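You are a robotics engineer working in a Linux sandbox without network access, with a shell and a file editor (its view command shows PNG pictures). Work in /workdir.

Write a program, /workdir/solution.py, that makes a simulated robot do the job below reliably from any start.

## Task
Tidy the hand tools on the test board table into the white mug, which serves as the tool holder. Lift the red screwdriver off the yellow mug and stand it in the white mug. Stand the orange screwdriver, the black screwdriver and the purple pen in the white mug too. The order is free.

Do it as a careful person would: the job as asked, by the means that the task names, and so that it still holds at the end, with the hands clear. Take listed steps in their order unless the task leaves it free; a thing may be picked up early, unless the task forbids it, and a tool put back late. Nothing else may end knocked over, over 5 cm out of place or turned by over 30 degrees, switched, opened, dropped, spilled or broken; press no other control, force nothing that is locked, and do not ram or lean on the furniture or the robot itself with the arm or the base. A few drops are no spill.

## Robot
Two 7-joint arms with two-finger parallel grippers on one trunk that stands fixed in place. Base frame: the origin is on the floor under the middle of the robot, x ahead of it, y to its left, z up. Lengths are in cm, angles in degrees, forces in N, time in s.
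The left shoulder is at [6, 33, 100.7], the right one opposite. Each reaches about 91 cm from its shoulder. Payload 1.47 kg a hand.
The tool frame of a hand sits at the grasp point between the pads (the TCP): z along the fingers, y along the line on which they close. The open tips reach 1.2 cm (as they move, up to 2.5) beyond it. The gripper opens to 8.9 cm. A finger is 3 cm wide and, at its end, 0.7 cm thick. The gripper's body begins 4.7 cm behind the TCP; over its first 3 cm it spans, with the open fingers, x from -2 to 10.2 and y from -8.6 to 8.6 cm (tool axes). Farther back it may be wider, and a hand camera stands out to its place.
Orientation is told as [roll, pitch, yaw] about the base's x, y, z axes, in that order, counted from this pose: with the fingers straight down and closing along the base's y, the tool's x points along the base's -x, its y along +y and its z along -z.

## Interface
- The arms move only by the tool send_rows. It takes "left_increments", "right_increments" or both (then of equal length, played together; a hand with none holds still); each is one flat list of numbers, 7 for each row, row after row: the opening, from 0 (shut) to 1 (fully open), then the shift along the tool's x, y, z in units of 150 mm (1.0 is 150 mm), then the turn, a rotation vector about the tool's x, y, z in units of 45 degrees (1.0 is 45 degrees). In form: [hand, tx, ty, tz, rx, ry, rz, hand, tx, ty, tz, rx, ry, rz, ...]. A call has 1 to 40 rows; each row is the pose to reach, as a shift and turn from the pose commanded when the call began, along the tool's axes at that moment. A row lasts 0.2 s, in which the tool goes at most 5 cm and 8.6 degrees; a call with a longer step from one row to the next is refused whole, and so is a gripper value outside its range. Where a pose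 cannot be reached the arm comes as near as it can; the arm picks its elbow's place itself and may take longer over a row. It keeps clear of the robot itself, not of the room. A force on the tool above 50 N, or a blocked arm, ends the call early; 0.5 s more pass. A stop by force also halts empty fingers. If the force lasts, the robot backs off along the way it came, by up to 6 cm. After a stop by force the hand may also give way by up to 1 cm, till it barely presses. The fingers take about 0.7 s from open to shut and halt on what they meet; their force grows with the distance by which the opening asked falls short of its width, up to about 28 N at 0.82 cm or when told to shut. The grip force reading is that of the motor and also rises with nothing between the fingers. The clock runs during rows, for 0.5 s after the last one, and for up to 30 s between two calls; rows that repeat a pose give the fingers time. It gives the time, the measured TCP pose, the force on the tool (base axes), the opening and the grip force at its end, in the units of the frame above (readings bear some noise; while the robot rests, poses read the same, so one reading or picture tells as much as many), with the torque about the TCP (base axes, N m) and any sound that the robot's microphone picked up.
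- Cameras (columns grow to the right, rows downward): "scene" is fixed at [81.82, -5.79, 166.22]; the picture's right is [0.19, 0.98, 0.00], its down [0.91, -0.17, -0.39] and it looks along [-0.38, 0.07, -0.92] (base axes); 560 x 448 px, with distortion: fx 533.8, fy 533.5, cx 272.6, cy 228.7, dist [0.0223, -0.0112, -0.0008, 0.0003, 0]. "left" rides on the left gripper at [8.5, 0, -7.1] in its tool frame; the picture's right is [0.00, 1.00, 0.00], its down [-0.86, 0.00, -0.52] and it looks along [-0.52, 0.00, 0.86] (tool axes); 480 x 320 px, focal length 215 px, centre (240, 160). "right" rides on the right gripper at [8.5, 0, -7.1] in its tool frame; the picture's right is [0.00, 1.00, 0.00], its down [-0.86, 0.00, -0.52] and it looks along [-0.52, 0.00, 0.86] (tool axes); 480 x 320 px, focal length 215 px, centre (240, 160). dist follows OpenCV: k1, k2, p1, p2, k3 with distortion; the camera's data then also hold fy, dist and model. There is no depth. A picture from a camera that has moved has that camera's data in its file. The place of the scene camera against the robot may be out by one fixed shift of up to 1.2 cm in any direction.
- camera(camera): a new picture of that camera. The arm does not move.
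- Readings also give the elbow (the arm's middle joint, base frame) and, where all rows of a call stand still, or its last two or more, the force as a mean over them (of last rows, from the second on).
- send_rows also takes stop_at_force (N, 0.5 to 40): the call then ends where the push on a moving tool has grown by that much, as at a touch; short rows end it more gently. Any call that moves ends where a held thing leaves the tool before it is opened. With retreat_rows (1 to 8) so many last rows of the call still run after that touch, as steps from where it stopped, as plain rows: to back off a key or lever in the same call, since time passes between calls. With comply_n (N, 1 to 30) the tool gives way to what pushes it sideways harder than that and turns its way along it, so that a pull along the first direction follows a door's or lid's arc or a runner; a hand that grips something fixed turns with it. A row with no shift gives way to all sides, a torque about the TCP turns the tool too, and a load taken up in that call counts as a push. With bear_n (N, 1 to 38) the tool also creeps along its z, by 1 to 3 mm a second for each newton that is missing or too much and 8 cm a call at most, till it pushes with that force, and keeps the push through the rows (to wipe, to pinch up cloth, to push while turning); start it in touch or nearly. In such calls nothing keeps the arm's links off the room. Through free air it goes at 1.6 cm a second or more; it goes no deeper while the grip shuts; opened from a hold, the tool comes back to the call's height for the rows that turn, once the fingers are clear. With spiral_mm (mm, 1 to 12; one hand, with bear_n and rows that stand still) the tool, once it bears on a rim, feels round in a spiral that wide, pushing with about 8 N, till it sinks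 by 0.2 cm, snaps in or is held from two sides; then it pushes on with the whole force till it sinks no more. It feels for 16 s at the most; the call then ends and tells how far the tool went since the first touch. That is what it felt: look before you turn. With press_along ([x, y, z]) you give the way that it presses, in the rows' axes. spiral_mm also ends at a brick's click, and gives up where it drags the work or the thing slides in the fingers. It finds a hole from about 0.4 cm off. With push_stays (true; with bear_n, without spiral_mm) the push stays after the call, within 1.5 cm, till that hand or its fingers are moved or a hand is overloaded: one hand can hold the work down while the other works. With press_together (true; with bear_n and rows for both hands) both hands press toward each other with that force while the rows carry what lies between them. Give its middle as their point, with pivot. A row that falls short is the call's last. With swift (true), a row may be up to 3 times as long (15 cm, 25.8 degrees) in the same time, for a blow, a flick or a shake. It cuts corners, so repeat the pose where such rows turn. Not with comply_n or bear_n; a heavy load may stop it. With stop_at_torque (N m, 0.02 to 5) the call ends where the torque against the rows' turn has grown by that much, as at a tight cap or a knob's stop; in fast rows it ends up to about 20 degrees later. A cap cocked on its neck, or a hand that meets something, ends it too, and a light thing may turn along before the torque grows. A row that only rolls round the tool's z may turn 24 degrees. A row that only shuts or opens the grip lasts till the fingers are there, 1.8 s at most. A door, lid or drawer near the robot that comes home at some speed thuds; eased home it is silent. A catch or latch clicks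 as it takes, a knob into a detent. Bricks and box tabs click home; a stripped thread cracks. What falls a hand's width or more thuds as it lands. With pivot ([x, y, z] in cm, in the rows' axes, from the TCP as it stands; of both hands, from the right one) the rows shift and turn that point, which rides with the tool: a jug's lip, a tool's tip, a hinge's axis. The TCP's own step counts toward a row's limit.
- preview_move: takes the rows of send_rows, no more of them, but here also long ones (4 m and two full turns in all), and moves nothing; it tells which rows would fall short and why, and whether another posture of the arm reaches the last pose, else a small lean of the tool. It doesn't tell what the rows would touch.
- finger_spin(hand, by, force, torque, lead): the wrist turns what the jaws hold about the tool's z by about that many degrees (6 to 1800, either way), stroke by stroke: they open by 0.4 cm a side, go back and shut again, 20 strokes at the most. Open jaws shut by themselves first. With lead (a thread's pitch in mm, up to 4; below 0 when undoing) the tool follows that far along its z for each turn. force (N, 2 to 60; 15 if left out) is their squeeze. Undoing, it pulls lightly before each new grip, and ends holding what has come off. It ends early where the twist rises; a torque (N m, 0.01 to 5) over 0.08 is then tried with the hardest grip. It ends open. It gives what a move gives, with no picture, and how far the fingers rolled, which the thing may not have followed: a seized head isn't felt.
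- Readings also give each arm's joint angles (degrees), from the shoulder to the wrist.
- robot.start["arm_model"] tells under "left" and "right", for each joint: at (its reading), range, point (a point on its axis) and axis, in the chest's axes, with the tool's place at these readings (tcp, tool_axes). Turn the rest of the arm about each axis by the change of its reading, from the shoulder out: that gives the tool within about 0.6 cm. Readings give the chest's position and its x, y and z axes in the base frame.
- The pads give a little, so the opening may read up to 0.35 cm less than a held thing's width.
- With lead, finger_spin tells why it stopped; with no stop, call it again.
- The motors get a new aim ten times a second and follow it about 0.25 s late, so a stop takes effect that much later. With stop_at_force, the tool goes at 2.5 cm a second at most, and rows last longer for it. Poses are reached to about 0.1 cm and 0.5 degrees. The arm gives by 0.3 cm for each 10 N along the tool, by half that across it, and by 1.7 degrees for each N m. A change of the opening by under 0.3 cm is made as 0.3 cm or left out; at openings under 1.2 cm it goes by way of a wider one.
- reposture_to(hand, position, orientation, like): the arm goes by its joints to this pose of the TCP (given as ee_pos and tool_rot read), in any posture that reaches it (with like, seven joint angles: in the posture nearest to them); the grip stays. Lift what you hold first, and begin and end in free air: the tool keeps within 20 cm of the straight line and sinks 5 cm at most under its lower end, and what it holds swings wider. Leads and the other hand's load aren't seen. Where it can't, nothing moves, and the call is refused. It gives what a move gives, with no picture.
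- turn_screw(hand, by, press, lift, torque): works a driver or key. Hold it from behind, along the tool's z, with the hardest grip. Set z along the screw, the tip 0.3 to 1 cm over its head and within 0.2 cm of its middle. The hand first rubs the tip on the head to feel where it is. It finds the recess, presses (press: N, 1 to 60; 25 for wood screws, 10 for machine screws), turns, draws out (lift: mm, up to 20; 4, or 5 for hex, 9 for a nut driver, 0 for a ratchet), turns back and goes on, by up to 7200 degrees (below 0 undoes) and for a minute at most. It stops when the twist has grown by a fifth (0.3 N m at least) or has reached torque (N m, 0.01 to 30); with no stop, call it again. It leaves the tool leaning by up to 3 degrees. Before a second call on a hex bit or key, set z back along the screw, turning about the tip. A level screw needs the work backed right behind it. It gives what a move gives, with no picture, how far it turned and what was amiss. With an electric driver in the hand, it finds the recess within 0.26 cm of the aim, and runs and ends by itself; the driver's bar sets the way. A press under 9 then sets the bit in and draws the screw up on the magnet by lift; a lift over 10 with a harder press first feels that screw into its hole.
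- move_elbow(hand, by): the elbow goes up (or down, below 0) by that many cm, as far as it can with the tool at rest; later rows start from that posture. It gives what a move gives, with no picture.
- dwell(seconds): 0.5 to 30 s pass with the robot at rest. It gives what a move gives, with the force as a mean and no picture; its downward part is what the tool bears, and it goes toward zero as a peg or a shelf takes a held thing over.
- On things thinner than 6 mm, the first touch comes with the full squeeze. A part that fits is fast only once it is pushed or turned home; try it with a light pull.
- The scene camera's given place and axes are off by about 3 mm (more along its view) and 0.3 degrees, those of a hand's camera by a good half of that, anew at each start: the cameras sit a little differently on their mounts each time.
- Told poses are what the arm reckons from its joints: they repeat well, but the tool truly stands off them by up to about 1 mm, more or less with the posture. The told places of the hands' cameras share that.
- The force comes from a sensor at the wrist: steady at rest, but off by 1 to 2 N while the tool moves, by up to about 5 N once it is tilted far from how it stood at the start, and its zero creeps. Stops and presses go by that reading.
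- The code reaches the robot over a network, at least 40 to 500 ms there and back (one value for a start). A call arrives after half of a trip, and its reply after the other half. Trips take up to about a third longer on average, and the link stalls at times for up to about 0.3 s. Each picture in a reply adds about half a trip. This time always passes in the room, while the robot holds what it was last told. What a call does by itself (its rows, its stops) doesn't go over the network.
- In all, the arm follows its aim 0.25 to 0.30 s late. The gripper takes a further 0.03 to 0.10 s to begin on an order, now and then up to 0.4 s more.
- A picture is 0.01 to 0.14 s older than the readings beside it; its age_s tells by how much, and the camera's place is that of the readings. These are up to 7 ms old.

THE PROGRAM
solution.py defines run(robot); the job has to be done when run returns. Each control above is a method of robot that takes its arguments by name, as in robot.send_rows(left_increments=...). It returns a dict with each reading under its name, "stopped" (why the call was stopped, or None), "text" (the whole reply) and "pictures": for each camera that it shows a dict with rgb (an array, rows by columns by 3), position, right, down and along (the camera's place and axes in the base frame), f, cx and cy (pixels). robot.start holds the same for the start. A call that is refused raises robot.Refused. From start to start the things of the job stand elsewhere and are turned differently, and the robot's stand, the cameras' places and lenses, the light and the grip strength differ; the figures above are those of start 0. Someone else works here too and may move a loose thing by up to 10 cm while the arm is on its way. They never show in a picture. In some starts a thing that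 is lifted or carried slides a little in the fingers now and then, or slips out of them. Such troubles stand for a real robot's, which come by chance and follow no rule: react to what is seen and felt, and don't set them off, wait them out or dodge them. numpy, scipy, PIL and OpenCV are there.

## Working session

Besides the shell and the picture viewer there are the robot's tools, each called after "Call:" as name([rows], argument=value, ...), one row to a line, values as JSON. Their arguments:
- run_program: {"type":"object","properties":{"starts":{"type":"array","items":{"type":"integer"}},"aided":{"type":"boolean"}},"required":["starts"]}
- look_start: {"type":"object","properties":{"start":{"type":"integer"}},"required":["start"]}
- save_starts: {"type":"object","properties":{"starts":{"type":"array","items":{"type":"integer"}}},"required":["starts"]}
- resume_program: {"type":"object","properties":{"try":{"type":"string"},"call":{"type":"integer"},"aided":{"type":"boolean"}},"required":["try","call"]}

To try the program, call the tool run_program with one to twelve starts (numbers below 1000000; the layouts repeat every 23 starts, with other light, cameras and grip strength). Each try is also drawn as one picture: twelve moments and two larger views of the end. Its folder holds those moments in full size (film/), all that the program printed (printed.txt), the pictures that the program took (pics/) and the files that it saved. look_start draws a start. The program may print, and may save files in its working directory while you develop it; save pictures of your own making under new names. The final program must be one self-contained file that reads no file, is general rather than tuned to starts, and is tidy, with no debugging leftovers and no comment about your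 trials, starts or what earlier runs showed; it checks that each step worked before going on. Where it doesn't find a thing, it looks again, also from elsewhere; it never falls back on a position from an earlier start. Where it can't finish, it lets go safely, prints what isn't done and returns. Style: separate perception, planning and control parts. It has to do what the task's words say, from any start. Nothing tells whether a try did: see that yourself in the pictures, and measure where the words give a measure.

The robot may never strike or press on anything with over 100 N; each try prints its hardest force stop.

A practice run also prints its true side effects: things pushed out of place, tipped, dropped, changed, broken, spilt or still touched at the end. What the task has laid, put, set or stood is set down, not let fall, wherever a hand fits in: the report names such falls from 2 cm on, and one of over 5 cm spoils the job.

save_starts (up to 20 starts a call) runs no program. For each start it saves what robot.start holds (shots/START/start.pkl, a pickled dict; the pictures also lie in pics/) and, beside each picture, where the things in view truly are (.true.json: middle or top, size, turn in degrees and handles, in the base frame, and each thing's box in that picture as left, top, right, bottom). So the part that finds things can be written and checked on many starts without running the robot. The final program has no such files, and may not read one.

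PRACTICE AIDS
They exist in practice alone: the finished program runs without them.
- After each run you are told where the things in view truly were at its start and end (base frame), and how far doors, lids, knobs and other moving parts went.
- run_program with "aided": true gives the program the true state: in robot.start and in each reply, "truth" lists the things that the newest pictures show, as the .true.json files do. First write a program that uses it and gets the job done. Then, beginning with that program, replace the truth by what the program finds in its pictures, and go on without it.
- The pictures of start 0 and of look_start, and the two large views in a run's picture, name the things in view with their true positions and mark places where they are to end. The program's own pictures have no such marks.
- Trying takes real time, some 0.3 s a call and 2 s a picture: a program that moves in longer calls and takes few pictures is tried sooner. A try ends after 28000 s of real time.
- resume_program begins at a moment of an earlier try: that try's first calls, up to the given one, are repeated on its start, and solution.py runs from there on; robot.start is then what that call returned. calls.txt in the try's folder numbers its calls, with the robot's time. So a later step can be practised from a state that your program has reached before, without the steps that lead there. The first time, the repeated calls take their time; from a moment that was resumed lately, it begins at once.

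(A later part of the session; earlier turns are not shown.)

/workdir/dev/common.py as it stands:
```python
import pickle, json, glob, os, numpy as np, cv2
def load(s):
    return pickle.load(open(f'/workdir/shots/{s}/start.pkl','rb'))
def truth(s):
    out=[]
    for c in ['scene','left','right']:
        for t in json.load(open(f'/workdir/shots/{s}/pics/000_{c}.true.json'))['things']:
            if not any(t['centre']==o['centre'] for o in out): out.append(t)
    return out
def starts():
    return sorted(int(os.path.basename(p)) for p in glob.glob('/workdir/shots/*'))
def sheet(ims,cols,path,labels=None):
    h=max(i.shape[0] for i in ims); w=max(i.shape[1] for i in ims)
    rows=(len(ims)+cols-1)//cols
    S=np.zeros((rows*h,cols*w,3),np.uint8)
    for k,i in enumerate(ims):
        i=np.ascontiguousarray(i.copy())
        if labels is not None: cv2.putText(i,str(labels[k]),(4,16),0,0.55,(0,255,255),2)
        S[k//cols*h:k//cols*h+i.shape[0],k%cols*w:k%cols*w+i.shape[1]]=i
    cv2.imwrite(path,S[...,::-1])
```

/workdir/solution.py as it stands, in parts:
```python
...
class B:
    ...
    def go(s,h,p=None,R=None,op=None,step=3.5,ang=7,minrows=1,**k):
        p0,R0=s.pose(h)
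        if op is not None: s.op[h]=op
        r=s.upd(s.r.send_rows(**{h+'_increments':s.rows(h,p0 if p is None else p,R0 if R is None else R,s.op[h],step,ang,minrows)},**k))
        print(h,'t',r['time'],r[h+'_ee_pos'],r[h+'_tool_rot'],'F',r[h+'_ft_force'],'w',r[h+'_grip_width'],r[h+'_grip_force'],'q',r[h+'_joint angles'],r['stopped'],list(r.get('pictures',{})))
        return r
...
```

View /workdir/v/a.png

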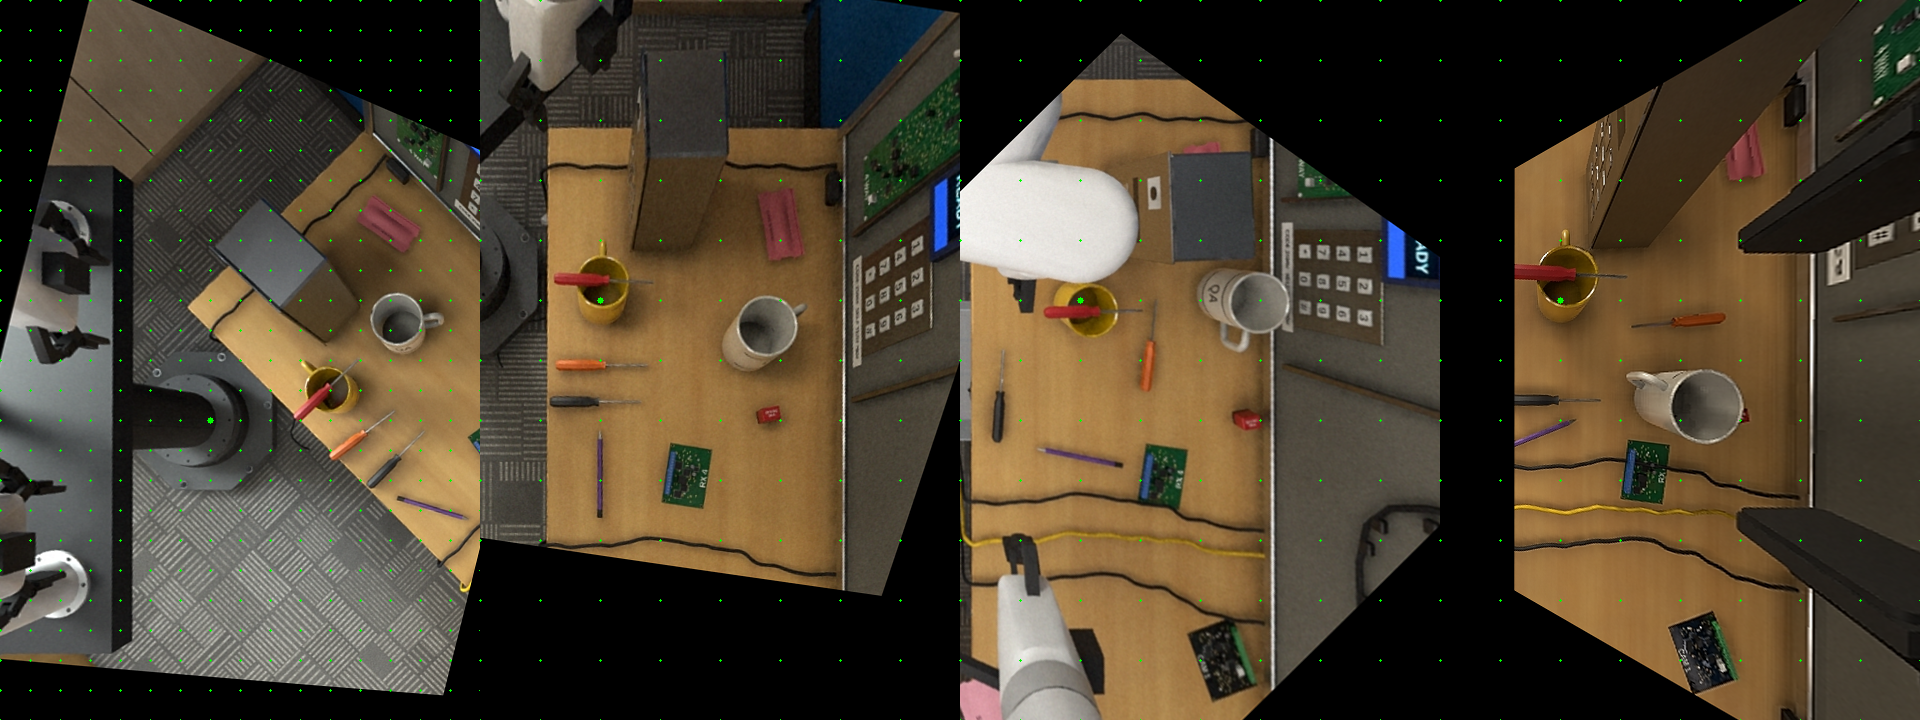

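```bash
cd /workdir; mkdir -p src; cat > src/a_head.py <<'E'
"""Stand three screwdrivers and a pen in the white mug.

Each tool is taken near its butt with the hand leaning back, turned upright, lowered till its
tip meets the mug's floor and let go.  The file has four parts: the shapes of things,
perception, planning and control.  Lengths are in cm, angles in radians unless named otherwise.
"""
from dataclasses import dataclass, field, replace
from itertools import product

import cv2
import numpy as np
from scipy import ndimage, optimize
from scipy.spatial.transform import Rotation

# =====================================================================================
# Shapes of things
# =====================================================================================

TABLE_Z = 73.0
TABLE_DEPTH = 49.3                      # from the front edge to the foot of the test board
PANEL_SIZE = (13.6, 10.3, 27.2)
UP = np.array([0.0, 0.0, 1.0])
SIDES = ("left", "right")


@dataclass(frozen=True)
class ToolShape:
    label: str
    length: float
    radius: float                       # of the handle or barrel
    coloured: tuple                     # stretch of the coloured part, counted from the tip
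    thin: float                         # radius of the part in front of it


@dataclass(frozen=True)
class MugShape:
    radius: float
    height: float
    wall: float = 0.45
    floor: float = 0.9
    handle: float = 3.9                 # how far the handle stands out


TOOLS = {
    "red": ToolShape("red screwdriver", 15.0, 0.9, (7.5, 15.0), 0.2),
    "orange": ToolShape("orange screwdriver", 15.0, 0.9, (7.5, 15.0), 0.2),
    "black": ToolShape("black screwdriver", 15.0, 0.9, (7.5, 15.0), 0.2),
    "purple": ToolShape("purple pen", 14.2, 0.37, (1.3, 12.8), 0.2),
}
MUGS = {"white": MugShape(4.4, 11.0), "yellow": MugShape(3.9, 9.2)}


def unit(v):
    v = np.asarray(v, float)
    return v / np.maximum(np.linalg.norm(v, axis=-1, keepdims=True), 1e-9)


def heading(angle):
    """Level unit vectors with these bearings."""
    angle = np.asarray(angle, float)
    return np.stack([np.cos(angle), np.sin(angle), np.zeros_like(angle)], -1)


def turned(axis, angle):
    return Rotation.from_rotvec(unit(axis) * np.asarray(angle, float)[..., None]).as_matrix()


def segment_distance(points, a, b):
    along = np.clip((points - a) @ (b - a) / ((b - a) @ (b - a)), 0, 1)
    return np.linalg.norm(points - a - along[..., None] * (b - a), axis=-1)


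@dataclass
class Tool:
    """A screwdriver or pen, in the base frame or, when held, in the frame of the hand."""
    name: str
    tip: np.ndarray
    axis: np.ndarray                    # from the butt to the tip

    @property
    def shape(self):
        return TOOLS[self.name]

    @property
    def butt(self):
        return self.at(self.shape.length)

    def at(self, back):
        return self.tip - np.asarray(back, float)[..., None] * self.axis

    def moved(self, position, rotation):
        return Tool(self.name, rotation @ self.tip + position, rotation @ self.axis)

    def seen_from(self, position, rotation):
        return Tool(self.name, rotation.T @ (self.tip - position), rotation.T @ self.axis)

    def spheres(self):
        shape = self.shape
        back = np.linspace(shape.thin, shape.length - shape.radius, 12)
        return np.c_[self.at(back), np.where(back > shape.coloured[0], shape.radius, shape.thin)]

    def distance(self, points):
        shape = self.shape
        thick = self.at(shape.coloured[0] + shape.radius), self.at(shape.length - shape.radius)
        return np.minimum(segment_distance(points, *thick) - shape.radius,
                          segment_distance(points, self.tip, thick[0]) - shape.thin)

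    def offset(self, other):
        """The larger of the distances between the ends of two poses."""
        return max(np.linalg.norm(self.tip - other.tip), np.linalg.norm(self.butt - other.butt))


@dataclass
class Mug:
    name: str
    xy: np.ndarray
    handle: float = None                # bearing of the handle, if it was seen

    @property
    def shape(self):
        return MUGS[self.name]

    @property
    def rim(self):
        return np.array([*self.xy, TABLE_Z + self.shape.height])

    @property
    def floor(self):
        return np.array([*self.xy, TABLE_Z + self.shape.floor])

    def distance(self, points):
        shape = self.shape
        flat = points[..., :2] - self.xy
        out = np.hypot(flat[..., 0], flat[..., 1])
        above = points[..., 2] - self.rim[2]
        half = shape.wall / 2
        wall = np.hypot(out - shape.radius + half, np.maximum(above + half, 0)) - half
        ahead, aside = out, 0.0
        if self.handle is not None:
            way = heading(self.handle)[:2]
            ahead, aside = flat @ way, np.maximum(np.abs(flat @ (-way[1], way[0])) - 0.8, 0)
        beyond = np.maximum(np.abs(ahead - shape.radius - shape.handle / 2) - shape.handle / 2, 0)
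        return np.minimum(wall, np.sqrt(beyond ** 2 + aside ** 2 + np.maximum(above + 1.0, 0) ** 2))

    def holds(self, tool):
        """Whether the tool stands in this mug."""
        low = min(tool.tip, tool.butt, key=lambda end: end[2])
        return (np.linalg.norm(low[:2] - self.xy) < self.shape.radius + 0.6
                and low[2] < self.rim[2] - 5 and abs(tool.axis[2]) > 0.6)


@dataclass
class Panel:
    """The door entry panel, a tall box on the table."""
    xy: np.ndarray
    yaw: float

    def distance(self, points):
        local = (points - (*self.xy, TABLE_Z + PANEL_SIZE[2] / 2)) @ turned(UP, self.yaw)
        out = np.abs(local) - np.array(PANEL_SIZE) / 2
        return np.linalg.norm(np.maximum(out, 0), axis=-1) + np.minimum(out.max(-1), 0)


@dataclass
class Table:
    inward: np.ndarray                  # level unit vector from the front edge to the test board
    front: float

    def depth(self, points):
        """How far behind the front edge the points lie."""
        return points @ self.inward - self.front


@dataclass
class World:
    table: Table = None
    panel: Panel = None
    mugs: dict = field(default_factory=dict)
    tools: dict = field(default_factory=dict)

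    def without(self, name):
        return replace(self, tools={n: t for n, t in self.tools.items() if n != name})

    def stands(self, name):
        return name in self.tools and self.mugs["white"].holds(self.tools[name])
E
cat > src/c_plan.py <<'E'


# =====================================================================================
# Planning
# =====================================================================================

FULL_OPENING = 8.9
PAD_REACH, PAD_BACK, PAD_HALF = 2.5, -1.3, 1.5          # a nearly shut pad in the tool frame
CAMERA_PLACE = np.array([8.5, 0.0, -7.1])
CAMERA_ALONG = unit([-0.516, 0.0, 0.857])
TRAVEL_Z = TABLE_Z + 16.5               # above the mugs and all that stands in them
JOINT_LOW = np.radians([-130, -75, -130, 35, -150, -55, -166])
JOINT_HIGH = np.radians([130, 100, 130, 150, 150, 135, 166])
JOINT_EASY = np.radians([0, 5, 0, 95, 0, 60, 0])
JOINT_STRAIN = np.array([0.25, 0.3, 0.3, 0.3, 0.2, 0.2, 0.05])
JOINT_TRAVEL = np.array([1.0, 1.0, 0.8, 0.8, 0.5, 0.6, 0.4])
PARKED = np.radians([-12, -38, 0, 128, 0, 90, 0])


class Arm:
    """Kinematics of one arm, for many postures at once."""

    def __init__(self, model, chest, chest_axes):
        frame = np.array(chest_axes, float).T
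        self.rest = np.radians(model["at"])
        self.points = np.array(model["point"]) @ frame.T + chest
        self.axes = unit(np.array(model["axis"]) @ frame.T)
        self.tcp = frame @ model["tcp"] + chest
        self.tool = Rotation.from_matrix(frame @ np.array(model["tool_axes"]).T).as_matrix()
        self.skew = np.array([np.cross(np.eye(3), axis) for axis in self.axes])
        self.shoulder = self.points[1]
        self.spin = np.sign(self.axes[0, 2])            # the arms count their turns mirrored

    def forward(self, q):
        """TCP places and rotations, and the points and axes of the joints."""
        change = np.atleast_2d(q) - self.rest
        sin, cos = np.sin(change)[..., None, None], np.cos(change)[..., None, None]
        steps = np.eye(3) + sin * self.skew + (1 - cos) * (self.skew @ self.skew)
        links = np.diff(np.vstack([self.points, self.tcp]), axis=0)
        points, axes = np.empty((2, len(change), 7, 3))
        place, rotation = self.points[0], np.eye(3)
        for j in range(7):
            points[:, j] = place
            rotation = rotation @ steps[:, j]
            axes[:, j] = rotation @ self.axes[j]
            place = place + rotation @ links[j]
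        return place, rotation @ self.tool, points, axes

    def pose(self, q):
        position, rotation, _, _ = self.forward(q)
        return position[0], rotation[0]

    def solve(self, position, rotation, q, rounds=28, slack=None):
        """Postures near q that reach the poses, and which of them do.

        With slack, the joints move as the arm's own controller moves them, unchecked, and may
        end that far past their limits.
        """
        q = np.array(np.atleast_2d(q), float)
        position = np.broadcast_to(position, (len(q), 3))
        rotation = np.broadcast_to(rotation, (len(q), 3, 3))
        todo = np.arange(len(q))
        for _ in range(rounds):
            place, now, points, axes = self.forward(q[todo])
            twist = Rotation.from_matrix(rotation[todo] @ now.transpose(0, 2, 1)).as_rotvec()
            error = np.c_[(position[todo] - place) / 30, twist]
            far = np.abs(error).max(1) > 1.5e-3
            todo, error = todo[far], error[far, :, None]
            if not len(todo):
                break
            jacobian = np.concatenate([np.cross(axes, place[:, None] - points) / 30, axes], 2)[far]
            if slack is None:
                push = (jacobian @ error)[..., 0]
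                jacobian[((q[todo] <= JOINT_LOW) & (push < 0)) | ((q[todo] >= JOINT_HIGH) & (push > 0))] = 0
            square = jacobian.transpose(0, 2, 1) @ jacobian + 2e-3 * np.eye(6)
            step = (jacobian @ np.linalg.solve(square, error))[..., 0]
            q[todo] += step / np.maximum(1, np.abs(step).max(1, keepdims=True) / 0.35)
            if slack is None:
                q[todo] = np.clip(q[todo], JOINT_LOW, JOINT_HIGH)
        reached = np.ones(len(q), bool)
        reached[todo] = False
        if slack is not None:
            reached &= ((q > JOINT_LOW - slack) & (q < JOINT_HIGH + slack)).all(1)
        return q, reached

    def postures(self, position, rotation, like=None):
        """Several postures for each pose: the poses' indices and the postures."""
        wrist = position - 24.7 * rotation[:, :, 2] - self.shoulder
        near = np.flatnonzero(np.linalg.norm(wrist, axis=1) < 72)
        if not len(near):
            return near, np.empty((0, 7))
        bearing = np.arctan2(wrist[near, 1], wrist[near, 0])
        upright = np.arctan2(rotation[near, 1, 0] - rotation[near, 0, 1], rotation[near, 0, 0] - rotation[near, 1, 1])
        upright = np.arctan2(rotation[near, 1, 0] + rotation[near, 0, 1], rotation[near, 0, 0] - rotation[near, 1, 1])
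        roll = (bearing - upright + np.pi) % (2 * np.pi) - np.pi
        seeds = [] if like is None else [np.tile(like, (len(near), 1))]
        for swivel, wrist_turn in ((0, 0), (0.8, 0.8), (-0.8, -0.8), (0.8, -0.8), (-0.8, 0.8)):
            seed = np.tile(JOINT_EASY, (len(near), 1))
            seed[:, 0], seed[:, 2], seed[:, 4] = bearing + swivel, -swivel, wrist_turn
            seed[:, 6] = (roll - wrist_turn * 0.6 + np.pi) % (2 * np.pi) - np.pi
            seed[:, ::2] *= self.spin
            seeds.append(seed)
        index = np.tile(near, len(seeds))
        q, reached = self.solve(position[index], rotation[index], np.clip(np.vstack(seeds), JOINT_LOW, JOINT_HIGH))
        return index[reached], q[reached]

    def follow(self, q, shift, steps=4):
        """Postures along a straight shift of the tool, and for which starts it can be made."""
        position, rotation, _, _ = self.forward(q)
        track, fine = [np.atleast_2d(q)], np.ones(len(position), bool)
        for k in range(1, steps + 1):
            q, reached = self.solve(position + shift * k / steps, rotation, track[-1], 7, np.radians(4))
            track.append(q)
            fine &= reached
        return np.stack(track, 1), fine

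    def links(self, q):
        """Spheres (x, y, z, radius) that cover the arm from the wrist to the upper arm."""
        _, _, points, axes = self.forward(q)
        shoulder, top, elbow, wrist = (points[:, j] for j in (1, 2, 3, 4))
        back = axes[:, 4] * np.sign(np.sum(axes[:, 4] * (elbow - wrist), 1, keepdims=True))
        parts = [(wrist + 2.5 * axes[:, 5], 5.3), (wrist - 2.5 * axes[:, 5], 5.3)]
        parts += [(wrist + k * back, r) for k, r in ((7, 5.2), (14, 5.5), (21, 6), (28, 7))]
        parts += [(elbow, 10), (top, 7.5), (0.65 * top + 0.35 * shoulder, 7), (0.3 * top + 0.7 * shoulder, 8)]
        return np.stack([np.c_[centre, np.full(len(centre), radius)] for centre, radius in parts], 1)


def pad_spheres(opening):
    rows = ((2.15, 0.36), (1.1, 0.6), (0.1, 0.6), (-0.8, 0.6))
    return np.array([(x * (PAD_HALF - r), side * (opening / 2 + r), z, r)
                     for (z, r), x, side in product(rows, (-1, 0, 1), (-1, 1))])


def palm_spheres(opening):
    """The fingers' linkage, the gripper's body, its camera and the last link."""
    bulge = 4.0 - 0.18 * max(opening - 2.7, 0)
    mirrored = [(0, opening / 2 + 1.0, -1.9, 1.2), (0, opening / 2 + 0.62 * bulge, -3.3, 1.1),
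                (0, opening / 2 + bulge, -4.6, 1.1), (0, opening / 2 + 0.75 * bulge, -6.6, 1.2),
                (0.8, 3.3, -6.4, 2.0), (-0.8, 3.3, -6.4, 2.0), (0, 2.2, -10, 3.4), (0, 1.3, -14, 3.8),
                (-4, 0.6, -9.3, 2.1), (-4, 0.6, -10.8, 2.1)]
    middle = [(0, 0, -7.2, 2.9), (0, 0, -17.5, 4.8), (0, 0, -21, 4.8), (0, 0, -25, 5.5),
              (5, 0, -11, 1.0), (6.8, 0, -9.7, 1.0), (9, 0, -8, 2.0)]
    return np.array(mirrored + [(x, -y, z, r) for x, y, z, r in mirrored] + middle)


def placed(spheres, position, rotation):
    """Spheres of the tool frame, brought to each of the poses."""
    centres = position[:, None] + spheres[:, :3] @ rotation.transpose(0, 2, 1)
    return np.concatenate([centres, np.broadcast_to(spheres[:, 3:], (*centres.shape[:2], 1))], 2)


def gap(spheres, distance):
    return (distance(spheres[..., :3]) - spheres[..., 3]).min(-1)


def strain(q):
    """How awkward postures are: far from the easy one, or close to a joint's limit."""
    room = np.minimum(q - JOINT_LOW, JOINT_HIGH - q)
    return ((q - JOINT_EASY) ** 2 @ JOINT_STRAIN) + 12 * (np.maximum(0.25 - room, 0) ** 2).sum(-1)


def travel(a, b):
    return np.linalg.norm((a - b) * JOINT_TRAVEL, axis=-1)


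def frame_of(axis, normal):
    axis, normal = np.broadcast_arrays(axis, normal)
    return np.stack([axis, normal, np.cross(axis, normal)], -1)


@dataclass
class Hold:
    """How a tool sits in the hand.  The hand lies on the side to which normal points."""
    tool: Tool
    cost: float = 0.0

    @classmethod
    def make(cls, name, lean, flipped, back, depth, cost=0.0):
        """The hand leans back over the butt; its lowest corner reaches depth past the axis."""
        axis = np.array([np.cos(lean), 0, np.sin(lean)])
        normal = np.array([np.sin(lean), 0, -np.cos(lean)])
        corner = np.array([-PAD_HALF * np.sign(lean), 0, PAD_REACH])
        line = corner + depth * normal + np.linspace(-4, 4, 161)[:, None] * axis
        middle = line[(np.abs(line[:, 0]) <= PAD_HALF) & (line[:, 2] <= PAD_REACH)].mean(0)
        mirror = (-1, 1, 1) if flipped else (1, 1, 1)
        return cls(Tool(name, (middle + back * axis) * mirror, axis * mirror), cost)

    @property
    def normal(self):
        return unit(np.cross((0, 1, 0), self.tool.axis)) * np.sign(self.tool.axis[0])

    @property
    def opening(self):
        """Width of the jaws while they come over the tool or leave it."""
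        return 2 * self.tool.shape.radius + 1.3

    def hand_poses(self, tip, axis, normal):
        """Poses of the hand that put the tool's tip, axis and normal there."""
        rotation = frame_of(axis, normal) @ frame_of(self.tool.axis, self.normal).T
        return tip - rotation @ self.tool.tip, rotation


@dataclass
class Stop:
    """A pose at which the hand works, with the posture above it from which it comes down."""
    side: str
    hold: Hold
    position: np.ndarray
    rotation: np.ndarray
    rise: float
    above: np.ndarray
    cost: float

    @property
    def tool(self):
        return self.hold.tool.moved(self.position, self.rotation)


class Planner:
    """Chooses grasps, places, viewpoints and routes that keep clear of all that is known."""

    def __init__(self, arms, joints):
        self.arms = arms
        self.joints = joints                            # each arm's present posture
        self.random = np.random.default_rng(0)

    # ---- clearance

    @staticmethod
    def room_gap(world, spheres):
        """Clearance from the test board and the panel, less a margin for their placing."""
        def board(points):
            return TABLE_DEPTH - 2.5 + 0.08 * np.minimum(points[..., 2] - TABLE_Z, 30) - world.table.depth(points)
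        clear = np.full(len(spheres), 9.0)
        if world.table is not None:
            clear = np.minimum(clear, gap(spheres, board))
        if world.panel is not None:
            clear = np.minimum(clear, gap(spheres, world.panel.distance) - 1.2)
        return clear

    def hand_gap(self, world, position, rotation, opening):
        """Clearance of the hand from all but the tools in the white mug, and from those."""
        pads = placed(pad_spheres(opening), position, rotation)
        palm = placed(palm_spheres(opening) + (0, 0, 0, 0.4), position, rotation)
        hand = np.concatenate([pads, palm], 1)
        firm = np.minimum(self.room_gap(world, hand), gap(palm, lambda p: p[..., 2] - TABLE_Z))
        loose = np.full(len(hand), 9.0)
        for mug in world.mugs.values():
            firm = np.minimum(firm, gap(hand, mug.distance))
        for name, tool in world.tools.items():
            if world.stands(name):
                loose = np.minimum(loose, gap(hand, tool.distance))
            else:
                firm = np.minimum(firm, gap(hand, tool.distance) + 0.3)
        return firm, loose

    def arm_gap(self, world, side, q, other=None):
        """Clearance of the arm's links from the room, and of arm and hand from the robot."""
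        arm = self.arms[side]
        links = arm.links(q)
        position, rotation, points, _ = arm.forward(q)
        hand = placed(np.array([(0, 0, -1, 5.5), (0, 0, -9, 7), (8, 0, -8, 3), (0, 0, -22, 6)]), position, rotation)
        both = np.concatenate([hand, links], 1)
        low = gap(links, lambda p: p[..., 2] - TABLE_Z - 2)
        for mug in world.mugs.values():
            low = np.minimum(low, gap(links, lambda p: segment_distance(p, mug.floor, mug.rim) - 9))
        walls = gap(both, lambda p: np.minimum(np.minimum(68 - p[..., 1], 85 + p[..., 1]), p[..., 0] + 32))
        front = both[:, :7]
        own = np.minimum(gap(front, lambda p: segment_distance(p, arm.shoulder - 27 * UP, arm.shoulder) - 11),
                         self.sphere_gap(hand, links[:, -4:]))
        twin = SIDES[side == "left"]
        rest = self.body(twin, self.joints[twin] if other is None else other)
        return np.minimum.reduce([self.room_gap(world, links) - 0.5, low, walls, own, self.sphere_gap(both, rest) - 3])

    def body(self, side, q):
        """Coarse spheres over a whole arm and its column."""
        arm = self.arms[side]
        position, rotation, _, _ = arm.forward(q)
        hand = placed(np.array([(0, 0, -2, 8.5), (0, 0, -10, 8), (8, 0, -8, 3), (0, 0, -22, 6)]), position, rotation)
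        column = np.array([[(*(arm.shoulder - drop * UP), 10) for drop in (0, 12, 24)]])
        return np.concatenate([hand, arm.links(q), column], 1)

    @staticmethod
    def sphere_gap(a, b):
        between = np.linalg.norm(a[:, :, None, :3] - b[:, None, :, :3], axis=-1)
        return (between - a[:, :, None, 3] - b[:, None, :, 3]).min((1, 2))

    def travel_gap(self, world, side, q, load):
        """Clearance on the way, where hand and load stay above all the small things."""
        position, rotation, _, _ = self.arms[side].forward(q)
        local = [pad_spheres(4.0)[[0, 1, 4, 5]], palm_spheres(4.0)] + ([load.spheres()] if load else [])
        hand = placed(np.vstack(local), position, rotation)
        floor = gap(hand, lambda p: p[..., 2] - TRAVEL_Z) + 1.5
        return np.minimum.reduce([self.room_gap(world, hand), floor, self.arm_gap(world, side, q)])

    # ---- stops

    def stops(self, world, side, hold, position, rotation, cost, like, count):
        """The best few of these poses that the arm can come straight down to."""
        arm = self.arms[side]
        index, q = arm.postures(position, rotation, like)
        if not len(index):
            return []
        score = cost[index] + strain(q) + (0 if like is None else 0.5 * travel(q, like))
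        best = np.argsort(score)[:40 * count]
        index, q, score = index[best], q[best], score[best]
        local = np.vstack([pad_spheres(hold.opening), palm_spheres(hold.opening), hold.tool.spheres()])
        lowest = gap(placed(local, position[index], rotation[index]), lambda p: p[..., 2])
        rise = np.maximum(TRAVEL_Z + 0.5 - lowest, 7.0)
        track, fine = arm.follow(q, rise[:, None] * UP)
        clear = self.arm_gap(world, side, track[:, ::2].reshape(-1, 7), PARKED).reshape(len(q), -1).min(1)
        score += 0.5 * strain(track[:, -1]) + 0.3 * np.maximum(2.5 - clear, 0) ** 2
        found = []
        for k in np.argsort(score):
            if fine[k] and clear[k] > 0 and all(travel(track[k, -1], s.above) > 0.25 for s in found):
                found.append(Stop(side, hold, position[index[k]], rotation[index[k]], rise[k], track[k, -1], score[k]))
                if len(found) == count:
                    break
        return found

    def column_gap(self, world, position, rotation, opening, heights=(0, 1.5, 3.5, 6, 10)):
        """The hand's clearances all the way down to the poses."""
        gaps = [self.hand_gap(world, position + h * UP, rotation, opening) for h in heights]
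        return np.min(gaps, 0)

    @staticmethod
    def holds(tool, any_lean=False):
        """Ways to hold a tool, each with a cost; with any_lean also those that cannot stand it up."""
        shape = tool.shape
        lying = tool.at(12)[2] < TABLE_Z + shape.radius + 0.6
        depth = shape.radius - 0.1 if lying else shape.radius + 0.2
        leans = [(45, False, 0.0), (35, False, 0.1), (25, False, 0.7), (12, False, 1.6), (55, False, 1.2),
                 (14, True, 1.6), (0, True, 2.2), (0, False, 2.6)]
        backs = [(12.6, 0.0)]
        if any_lean:
            leans += [(-20, True, 2.0), (-40, True, 2.5), (-14, False, 2.5)]
            backs += [(back, 0.5) for back in ((10.5, 9.0) if shape.radius > 0.5 else (10.0, 7.0, 4.0))]
        return [Hold.make(tool.name, np.radians(lean), flipped, back, depth, cost + more)
                for (lean, flipped, cost), (back, more) in product(leans, backs)]

    def grasps(self, world, tool, side, hold, like=None, count=3):
        """Stops at which this hand takes the tool with this hold."""
        level = unit(np.cross(tool.axis, UP) + (1e-6, 0, 0))
        steep = abs(tool.axis[2]) > 0.3
        rolls = np.radians(np.arange(-180, 180, 20) if steep else [0])
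        normal = turned(tool.axis, rolls) @ np.cross(level, tool.axis)
        position, rotation = hold.hand_poses(tool.tip, tool.axis, normal)
        firm, loose = self.column_gap(world.without(tool.name), position, rotation, hold.opening)
        clear = np.minimum(firm, loose + 0.3)
        ok = (clear > 0) & (rotation[:, 2, 2] < -0.2)
        cost = hold.cost + 1.5 * np.maximum(1.2 - clear, 0) ** 2
        return self.stops(world, side, hold, position[ok], rotation[ok], cost[ok], like, count)

    def stands(self, world, side, hold, like, count=3, shunned=()):
        """Stops at which this hand stands its tool in the white mug, leaning close to the rim."""
        mug = world.mugs["white"]
        world = world.without(hold.tool.name)
        bearing, aside = (grid.ravel() for grid in np.meshgrid(np.radians(np.arange(0, 360, 20)), (-1.0, 0.0, 1.0)))
        out = heading(bearing)
        tip = mug.floor - 0.5 * out + aside[:, None] * np.cross(UP, out)
        axis = unit(tip - (mug.rim + 2.15 * out))
        crowding = 0.3 * aside ** 2
        for spot in shunned:
            crowding += 4 * np.exp(-np.sum((tip[:, :2] - spot[:2]) ** 2, 1))
        if others := [tool for name, tool in world.tools.items() if world.stands(name)]:
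            turn = hold.hand_poses(tip, axis, unit(np.cross(axis, out)))
            body = placed(hold.tool.spheres(), *turn)
            swept = np.concatenate([body + (0, 0, h, 0) for h in (0, 1, 2, 3.5, 5, 7)], 1)
            crowding += sum(2.5 * np.maximum(0.7 - gap(swept, tool.distance), 0) ** 2 for tool in others)
        best = np.array([k + 18 * np.argmin(crowding[k::18]) for k in range(18)])
        pick, roll = (grid.ravel() for grid in np.meshgrid(best, np.radians(np.arange(0, 360, 15))))
        normal = unit(heading(roll) - axis[pick] * np.sum(heading(roll) * axis[pick], 1, keepdims=True))
        position, rotation = hold.hand_poses(tip[pick], axis[pick], normal)
        reach = np.linalg.norm(position - 24.7 * rotation[:, :, 2] - self.arms[side].shoulder, axis=1)
        ok = np.flatnonzero(reach < 72)
        firm, loose = self.column_gap(world, position[ok], rotation[ok], hold.opening - 0.3, (0, 1.5, 3.5))
        facing = np.sum(normal * out[pick], 1)[ok]
        cost = (crowding[pick[ok]] + 2 * np.maximum(1.0 - firm, 0) ** 2 + 2.5 * np.maximum(1.0 - loose, 0) ** 2
                + 0.6 * (1 + facing))
        order = np.array([k for k in np.argsort(cost) if firm[k] > 0.1][:140], int)
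        return self.stops(world, side, hold, position[ok[order]], rotation[ok[order]], cost[order], like, count)

    def direct(self, world, tool, sides=SIDES, enough=6.0):
        """The cheapest pair of a grasp and a stand for one hand, or None."""
        options = []
        for side, hold in product(sides, self.holds(tool)):
            if grasps := self.grasps(world, tool, side, hold):
                idle = 0.15 * travel(grasps[0].above, self.joints[side])
                options.append((grasps[0].cost + idle, grasps))
        best, best_cost = None, np.inf
        for cost, grasps in sorted(options, key=lambda option: option[0]):
            if cost + 2.5 > best_cost or best_cost < enough:
                break
            first = grasps[0]
            for grasp, stand in product(grasps, self.stands(world, first.side, first.hold, first.above)):
                total = (cost - first.cost + grasp.cost + stand.cost
                         + 0.5 * (travel(grasp.above, stand.above) - travel(first.above, stand.above)))
                if total < best_cost:
                    best, best_cost = (grasp, stand), total
        return best and (best_cost, *best)
E
cat > dev/build.py <<'E'
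import sys
parts=sys.argv[1:] or ['a_head','b_see','c_plan','d_control']
import os
txt=''.join(open(f'/workdir/src/{p}.py' if os.path.exists(f'/workdir/src/{p}.py') else f'/workdir/dev/{p}.py').read() for p in parts)
open('/workdir/solution.py','w').write(txt)
E
cat > dev/tw.py <<'E'
from common import *
import sys,time
def loadsrc(*parts):
    g=sys.modules['__main__'].__dict__
    for p in parts: exec(compile(open(f'/workdir/src/{p}.py').read(),f'/workdir/src/{p}.py','exec'),g)
    globals().update({k:v for k,v in g.items() if not k.startswith('__')})
def tool_from(t,name):
    a=heading(np.radians(t['yaw'])); tl=np.radians(t['tilt'])
    ax=a*np.cos(tl)-UP*np.sin(tl)
    return Tool(name,np.array(t['centre'])+ax*TOOLS[name].length/2,ax)
def true_world(s):
    T=truth(s); w=World(); low=[]
    for t in T:
        if t['name']=='mug':
            a=np.radians(t['yaw']); n='white' if t['size'][2]>10 else 'yellow'
            w.mugs[n]=Mug(n,np.array(t['centre'][:2])-1.95*heading(a)[:2],a)
        if t['name']=='door entry panel': w.panel=Panel(np.array(t['centre'][:2]),np.radians(t['yaw']))
        if t['name']=='pen': w.tools['purple']=tool_from(t,'purple')
        if t['name']=='terminal screwdriver':
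            if t['centre'][2]>80: w.tools['red']=tool_from(t,'red')
            else: low.append(t)
    for t,n in zip(low,('orange','black')): w.tools[n]=tool_from(t,n)
    inw=heading(w.mugs['yellow'].handle-np.pi/2)
    w.table=Table(inw,w.mugs['yellow'].floor@inw-(18 if s%23==15 else 8.8))
    return w
def planner(s):
    d=load(s)
    arms={h:Arm(d['arm_model'][h],np.array(d['chest position']),d['chest axes']) for h in SIDES}
    return Planner(arms,{h:PARKED.copy() for h in SIDES})
E
cat > dev/t_plan.py <<'E'
from tw import *
loadsrc('a_head','c_plan')
np.set_printoptions(precision=1,suppress=True,linewidth=170)
for s in [s for s in starts() if s<23]:
    w=true_world(s); P=planner(s)
    for n in TOOLS:
        t=time.time(); r=P.direct(w,w.tools[n]); t=time.time()-t
        if not r: print(s,n,'NONE',round(t,1)); continue
        c,g,p=r; a=g.hold.tool.axis
        print(s,n,g.side,f'{c:.1f} g{g.cost:.1f} p{p.cost:.1f} beta {np.degrees(np.arctan2(a[2],a[0])):.0f} tilt {np.degrees(np.arccos(-p.rotation[2,2])):.0f} t{t:.1f}',np.degrees(g.above).round().astype(int),np.degrees(p.above).round().astype(int))
        w.tools[n]=p.tool; P.joints[g.side]=p.above; P.joints[SIDES[g.side=='left']]=PARKED
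print(P.arms['left'].pose(PARKED),P.arms['right'].pose(PARKED)[0])
E
cd dev; OMP_NUM_THREADS=1 python3 t_plan.py
```

```text
0 red right 3.3 g0.6 p2.4 beta 35 tilt 41 t0.1 [ 15   9  23 125   1  18  -8] [ 27  55   4  42   8  43 157]
0 orange right 5.3 g1.0 p4.1 beta 35 tilt 41 t0.1 [ 10  11  19 124  28  13 -42] [  34   53   -7   45  -15   46 -139]
0 black left 6.4 g1.6 p4.5 beta 45 tilt 31 t0.6 [ 56  57 -12  48 -35  81 101] [ 19  47 -11  48  35  68 108]
0 purple right 11.2 g0.8 p10.1 beta 35 tilt 51 t0.3 [ -6  20  25 112  25  21 -51] [  19   42   20   70  -52   25 -150]
2 red NONE 0.1
2 orange NONE 0.1
2 black right 4.3 g2.9 p1.2 beta 12 tilt 64 t0.1 [ -7   0   0 122  -5  69 159] [-27  13   6 106  56  92  53]
2 purple right 10.0 g6.0 p4.1 beta 0 tilt 76 t0.3 [ 33 -32 -52 142 -28  62  51] [-20  -6  -1 138  94  64  57]
3 red right 2.7 g0.7 p1.8 beta 35 tilt 42 t0.1 [ 20   8  21 126  -3  18  -2] [ 29  43   9  61  24  43 124]
3 orange right 5.1 g1.0 p4.1 beta 35 tilt 43 t0.1 [ 14  10  18 126  25  11 -37] [  42   36   -5   75  -13   28 -144]
3 black left 6.0 g1.3 p4.3 beta 45 tilt 30 t0.3 [ 57  47 -11  65 -38  76 106] [ 2 33  5 66 27 83 76]
3 purple left 12.2 g2.7 p9.3 beta 55 tilt 26 t0.5 [ 51  49   0  67 -62  63 103] [ 1 42  5 48 22 97 49]
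4 red right 2.8 g0.6 p2.0 beta 35 tilt 42 t0.1 [  6  11  27 123   5  20 -18] [ 28  49   9  50  23  48 124]
4 orange right 5.2 g0.9 p4.0 beta 35 tilt 42 t0.1 [ 10   9  16 127  22  10 -31] [  10   49   42   63  -40   37 -154]
4 black right 7.3 g1.1 p6.0 beta 25 tilt 81 t0.3 [ -5  21  23 106   8  33 -36] [ 5 41 27 82 89 41 59]
4 purple right 15.1 g1.4 p13.4 beta 45 tilt 36 t0.4 [ 47  27 -35 108 -41  16  74] [ 31  45   6  54  15  49 129]
6 red right 2.9 g0.7 p2.0 beta 35 tilt 41 t0.1 [ 23   8  21 126  -5  18   2] [ 27  50   7  50  16  43 140]
6 orange right 4.8 g0.9 p3.8 beta 35 tilt 41 t0.1 [ 17   9  17 128  23  10 -33] [  39   49   -8   51  -18   46 -134]
6 black left 5.7 g1.2 p4.1 beta 45 tilt 31 t0.2 [ 58  42 -11  73 -39  74 108] [ 22  34 -15  69  38  63 101]
6 purple left 11.5 g3.5 p7.8 beta 55 tilt 27 t0.6 [ 59  62 -14  44 -42  84 104] [ 23  33 -18  68  35  68  86]
8 red right 3.6 g0.7 p2.7 beta 35 tilt 41 t0.1 [ 21   4   5 128  25  22 -41] [ 11  56  39  47 -17  45 150]
8 orange right 5.8 g1.3 p4.1 beta 35 tilt 43 t0.1 [-21   6  36 128  41  21 -67] [  12   46   30   62  -38   35 -143]
8 black right 7.1 g1.1 p5.8 beta 25 tilt 81 t0.3 [  2  18   6 107  22  37 -53] [ 0 47 26 72 80 48 66]
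8 purple right 13.0 g2.7 p10.1 beta 55 tilt 32 t0.3 [  -9   22   10  109   82   32 -113] [ 22  54  19  39  -5  58 131]
9 red right 2.9 g0.8 p1.9 beta 35 tilt 42 t0.1 [ 33   8  18 125 -17  19  20] [ 30  46   9  56  23  45 125]
9 orange left 5.2 g1.6 p3.3 beta 25 tilt 50 t0.1 [  -1   39    2   68   13   94 -144] [-7 33 11 74 46 75 77]
9 black left 13.2 g3.9 p9.1 beta 0 tilt 79 t0.1 [  25   19    0  100    0   62 -112] [ 46  47 -17  69 -66  86 -76]
9 purple NONE 0.0
10 red right 2.8 g0.9 p1.8 beta 35 tilt 41 t0.1 [ 35  -1   3 135  12  17 -17] [ 20  40   9  67  22  39 130]
10 orange left 4.8 g1.2 p3.4 beta 35 tilt 40 t0.1 [ 41  39  16  74 -45  79 112] [  9  50   9  45  31  70 114]
10 black right 9.2 g1.9 p7.2 beta 12 tilt 81 t0.6 [ 18  13   1 111   7  46 -30] [  3  31  25  93 113  33  29]
10 purple right 13.4 g3.1 p10.0 beta 55 tilt 38 t0.3 [-61  41  72 134 -21  -9 -32] [  1  39  31  69  11  50 101]
11 red NONE 0.1
11 orange NONE 0.1
11 black NONE 0.0
11 purple right 2.1 g1.1 p0.8 beta 35 tilt 40 t0.1 [-10   2  -1 122 -20  86 151] [-16  12  -2  97  33  96  54]
12 red NONE 0.1
12 orange right 3.8 g1.9 p1.7 beta 166 tilt 62 t0.1 [-3 35  0 72 -2 86 -9] [  7  34  -8  76 -47 107 117]
12 black NONE 0.1
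12 purple right 5.5 g3.0 p2.1 beta 45 tilt 30 t0.1 [ -30  -26  -41  152   36   54 -113] [-34  17   3  86  27  89  72]
13 red right 3.5 g0.9 p2.5 beta 35 tilt 41 t0.1 [  9  -1  32 136   9  16 -12] [ 34  54   5  43  11  44 148]
13 orange left 4.3 g1.1 p3.0 beta 35 tilt 40 t0.1 [ 38  33  18  83 -46  77 115] [-1 34  4 70 39 72 98]
13 black left 8.8 g3.0 p5.6 beta 55 tilt 24 t0.7 [ 65  54 -13  57 -43  85 111] [ 2 32  4 66 21 78 75]
13 purple right 18.7 g3.6 p14.8 beta 0 tilt 89 t0.1 [  12   52    0   46    0   82 -123] [ 6 51 38 74 95 36 31]
14 red left 2.3 g1.0 p1.2 beta 35 tilt 40 t0.2 [ 11  13  42 112 -41  68 117] [-12  19   9  93  41  57  96]
14 orange left 4.1 g1.3 p2.5 beta 45 tilt 30 t0.2 [ 46  38  17  78 -54  85 120] [ 17  44  -5  46 -25  99 -80]
14 black left 8.5 g2.7 p5.6 beta 55 tilt 28 t0.6 [ 65  46 -13  71 -46  77 113] [-2 18 -3 88 30 67 73]
14 purple right 24.6 g0.8 p23.6 beta 45 tilt 47 t0.2 [  -9   36   11   83   41   71 -111] [  22   64   53   44  -58   41 -142]
15 red right 4.9 g0.8 p3.9 beta 35 tilt 48 t0.1 [ 23  17  25 110 -43  41  75] [ 28  52   2  52   4  28 156]
15 orange right 5.3 g0.7 p4.2 beta 35 tilt 44 t0.1 [  7  35  10  83  33  54 -87] [  30   55    0   42  -20   42 -137]
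15 black right 9.9 g2.4 p7.2 beta 12 tilt 77 t0.5 [ 22 -10   0 136  14  50 -73] [ 5 54 27 59 69 41 61]
15 purple right 14.7 g2.4 p12.2 beta 180 tilt 94 t0.2 [13 24  0 93  0 64 25] [   1   60   27   58   87   55 -137]
16 red NONE 0.1
16 orange NONE 0.1
16 black NONE 0.1
16 purple NONE 0.1
17 red right 2.4 g1.0 p1.2 beta 35 tilt 40 t0.1 [ 16  10  39 119 -45  44  85] [ 16  33  10  74  32  50 112]
17 orange left 4.8 g1.1 p3.4 beta 35 tilt 41 t0.1 [ 29  15  25 113 -51  53 101] [  40   25  -10   88  -32   39 -130]
17 black left 6.6 g1.5 p4.9 beta 45 tilt 30 t0.7 [ 27  10  35 122 -69  47 110] [ 25  43 -18  51  42  86  83]
17 purple left 13.7 g1.4 p12.0 beta 45 tilt 42 t0.7 [ 38  14  29 118 -68  51 110] [ 20  19  14  96 -50  46 -83]
18 red right 2.9 g0.7 p2.0 beta 35 tilt 41 t0.1 [ 23   8  20 126  -5  18   2] [ 27  50   7  49  16  43 140]
18 orange right 4.8 g0.9 p3.8 beta 35 tilt 41 t0.1 [ 17   9  17 127  23  10 -33] [  39   49   -8   51  -18   46 -134]
18 black left 5.7 g1.2 p4.1 beta 45 tilt 31 t0.3 [ 58  42 -11  73 -39  74 108] [ 22  34 -15  69  38  63 101]
18 purple left 11.5 g3.5 p7.8 beta 55 tilt 27 t0.6 [ 59  62 -14  44 -42  84 104] [ 23  33 -18  68  35  68  86]
19 red right 7.5 g5.0 p2.4 beta 0 tilt 75 t0.2 [ 14 -17   0 140   2  63  14] [ -3   5 -16 126  96  62  53]
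19 orange right 11.5 g6.8 p4.7 beta 0 tilt 77 t0.2 [-66 -39  56 143  35  66 -25] [-32  44  11  69  55 115  48]
19 black right 7.6 g4.1 p3.2 beta 55 tilt 27 t0.1 [ -32  -14   -1  148   44   85 -143] [  8   2  -3 110 -27  56 -84]
19 purple right 19.7 g5.9 p13.6 beta 0 tilt 80 t0.2 [ 38 -35 -55 142 -32  64   5] [ -5  -8  -6 141 123  47  26]
21 red NONE 0.1
21 orange NONE 0.1
21 black NONE 0.1
21 purple NONE 0.1
22 red right 9.4 g6.8 p2.4 beta 0 tilt 76 t0.1 [-58 -45  56 143  35  76 -25] [-20  29  12  93  67  88  61]
22 orange right 4.4 g1.1 p3.1 beta 35 tilt 41 t0.1 [ -29   45    6   62   25   94 -125] [ -6  43   6  50  30 112  47]
22 black right 7.8 g3.3 p4.3 beta 12 tilt 94 t0.4 [ -42  -16   -2  141   14   58 -103] [-29  27  12 109  87  91  46]
22 purple right 10.5 g2.2 p8.1 beta 55 tilt 30 t0.4 [ -38   30    6   93   39   94 -136] [ -4  20   5  86  30  74 115]
(array([ 33.3,  38.8, 110.1]), array([[ 1. ,  0.2, -0. ],
       [ 0.2, -1. , -0. ],
       [-0. , -0. , -1. ]])) [ 33.3 -38.8 110.1]
```

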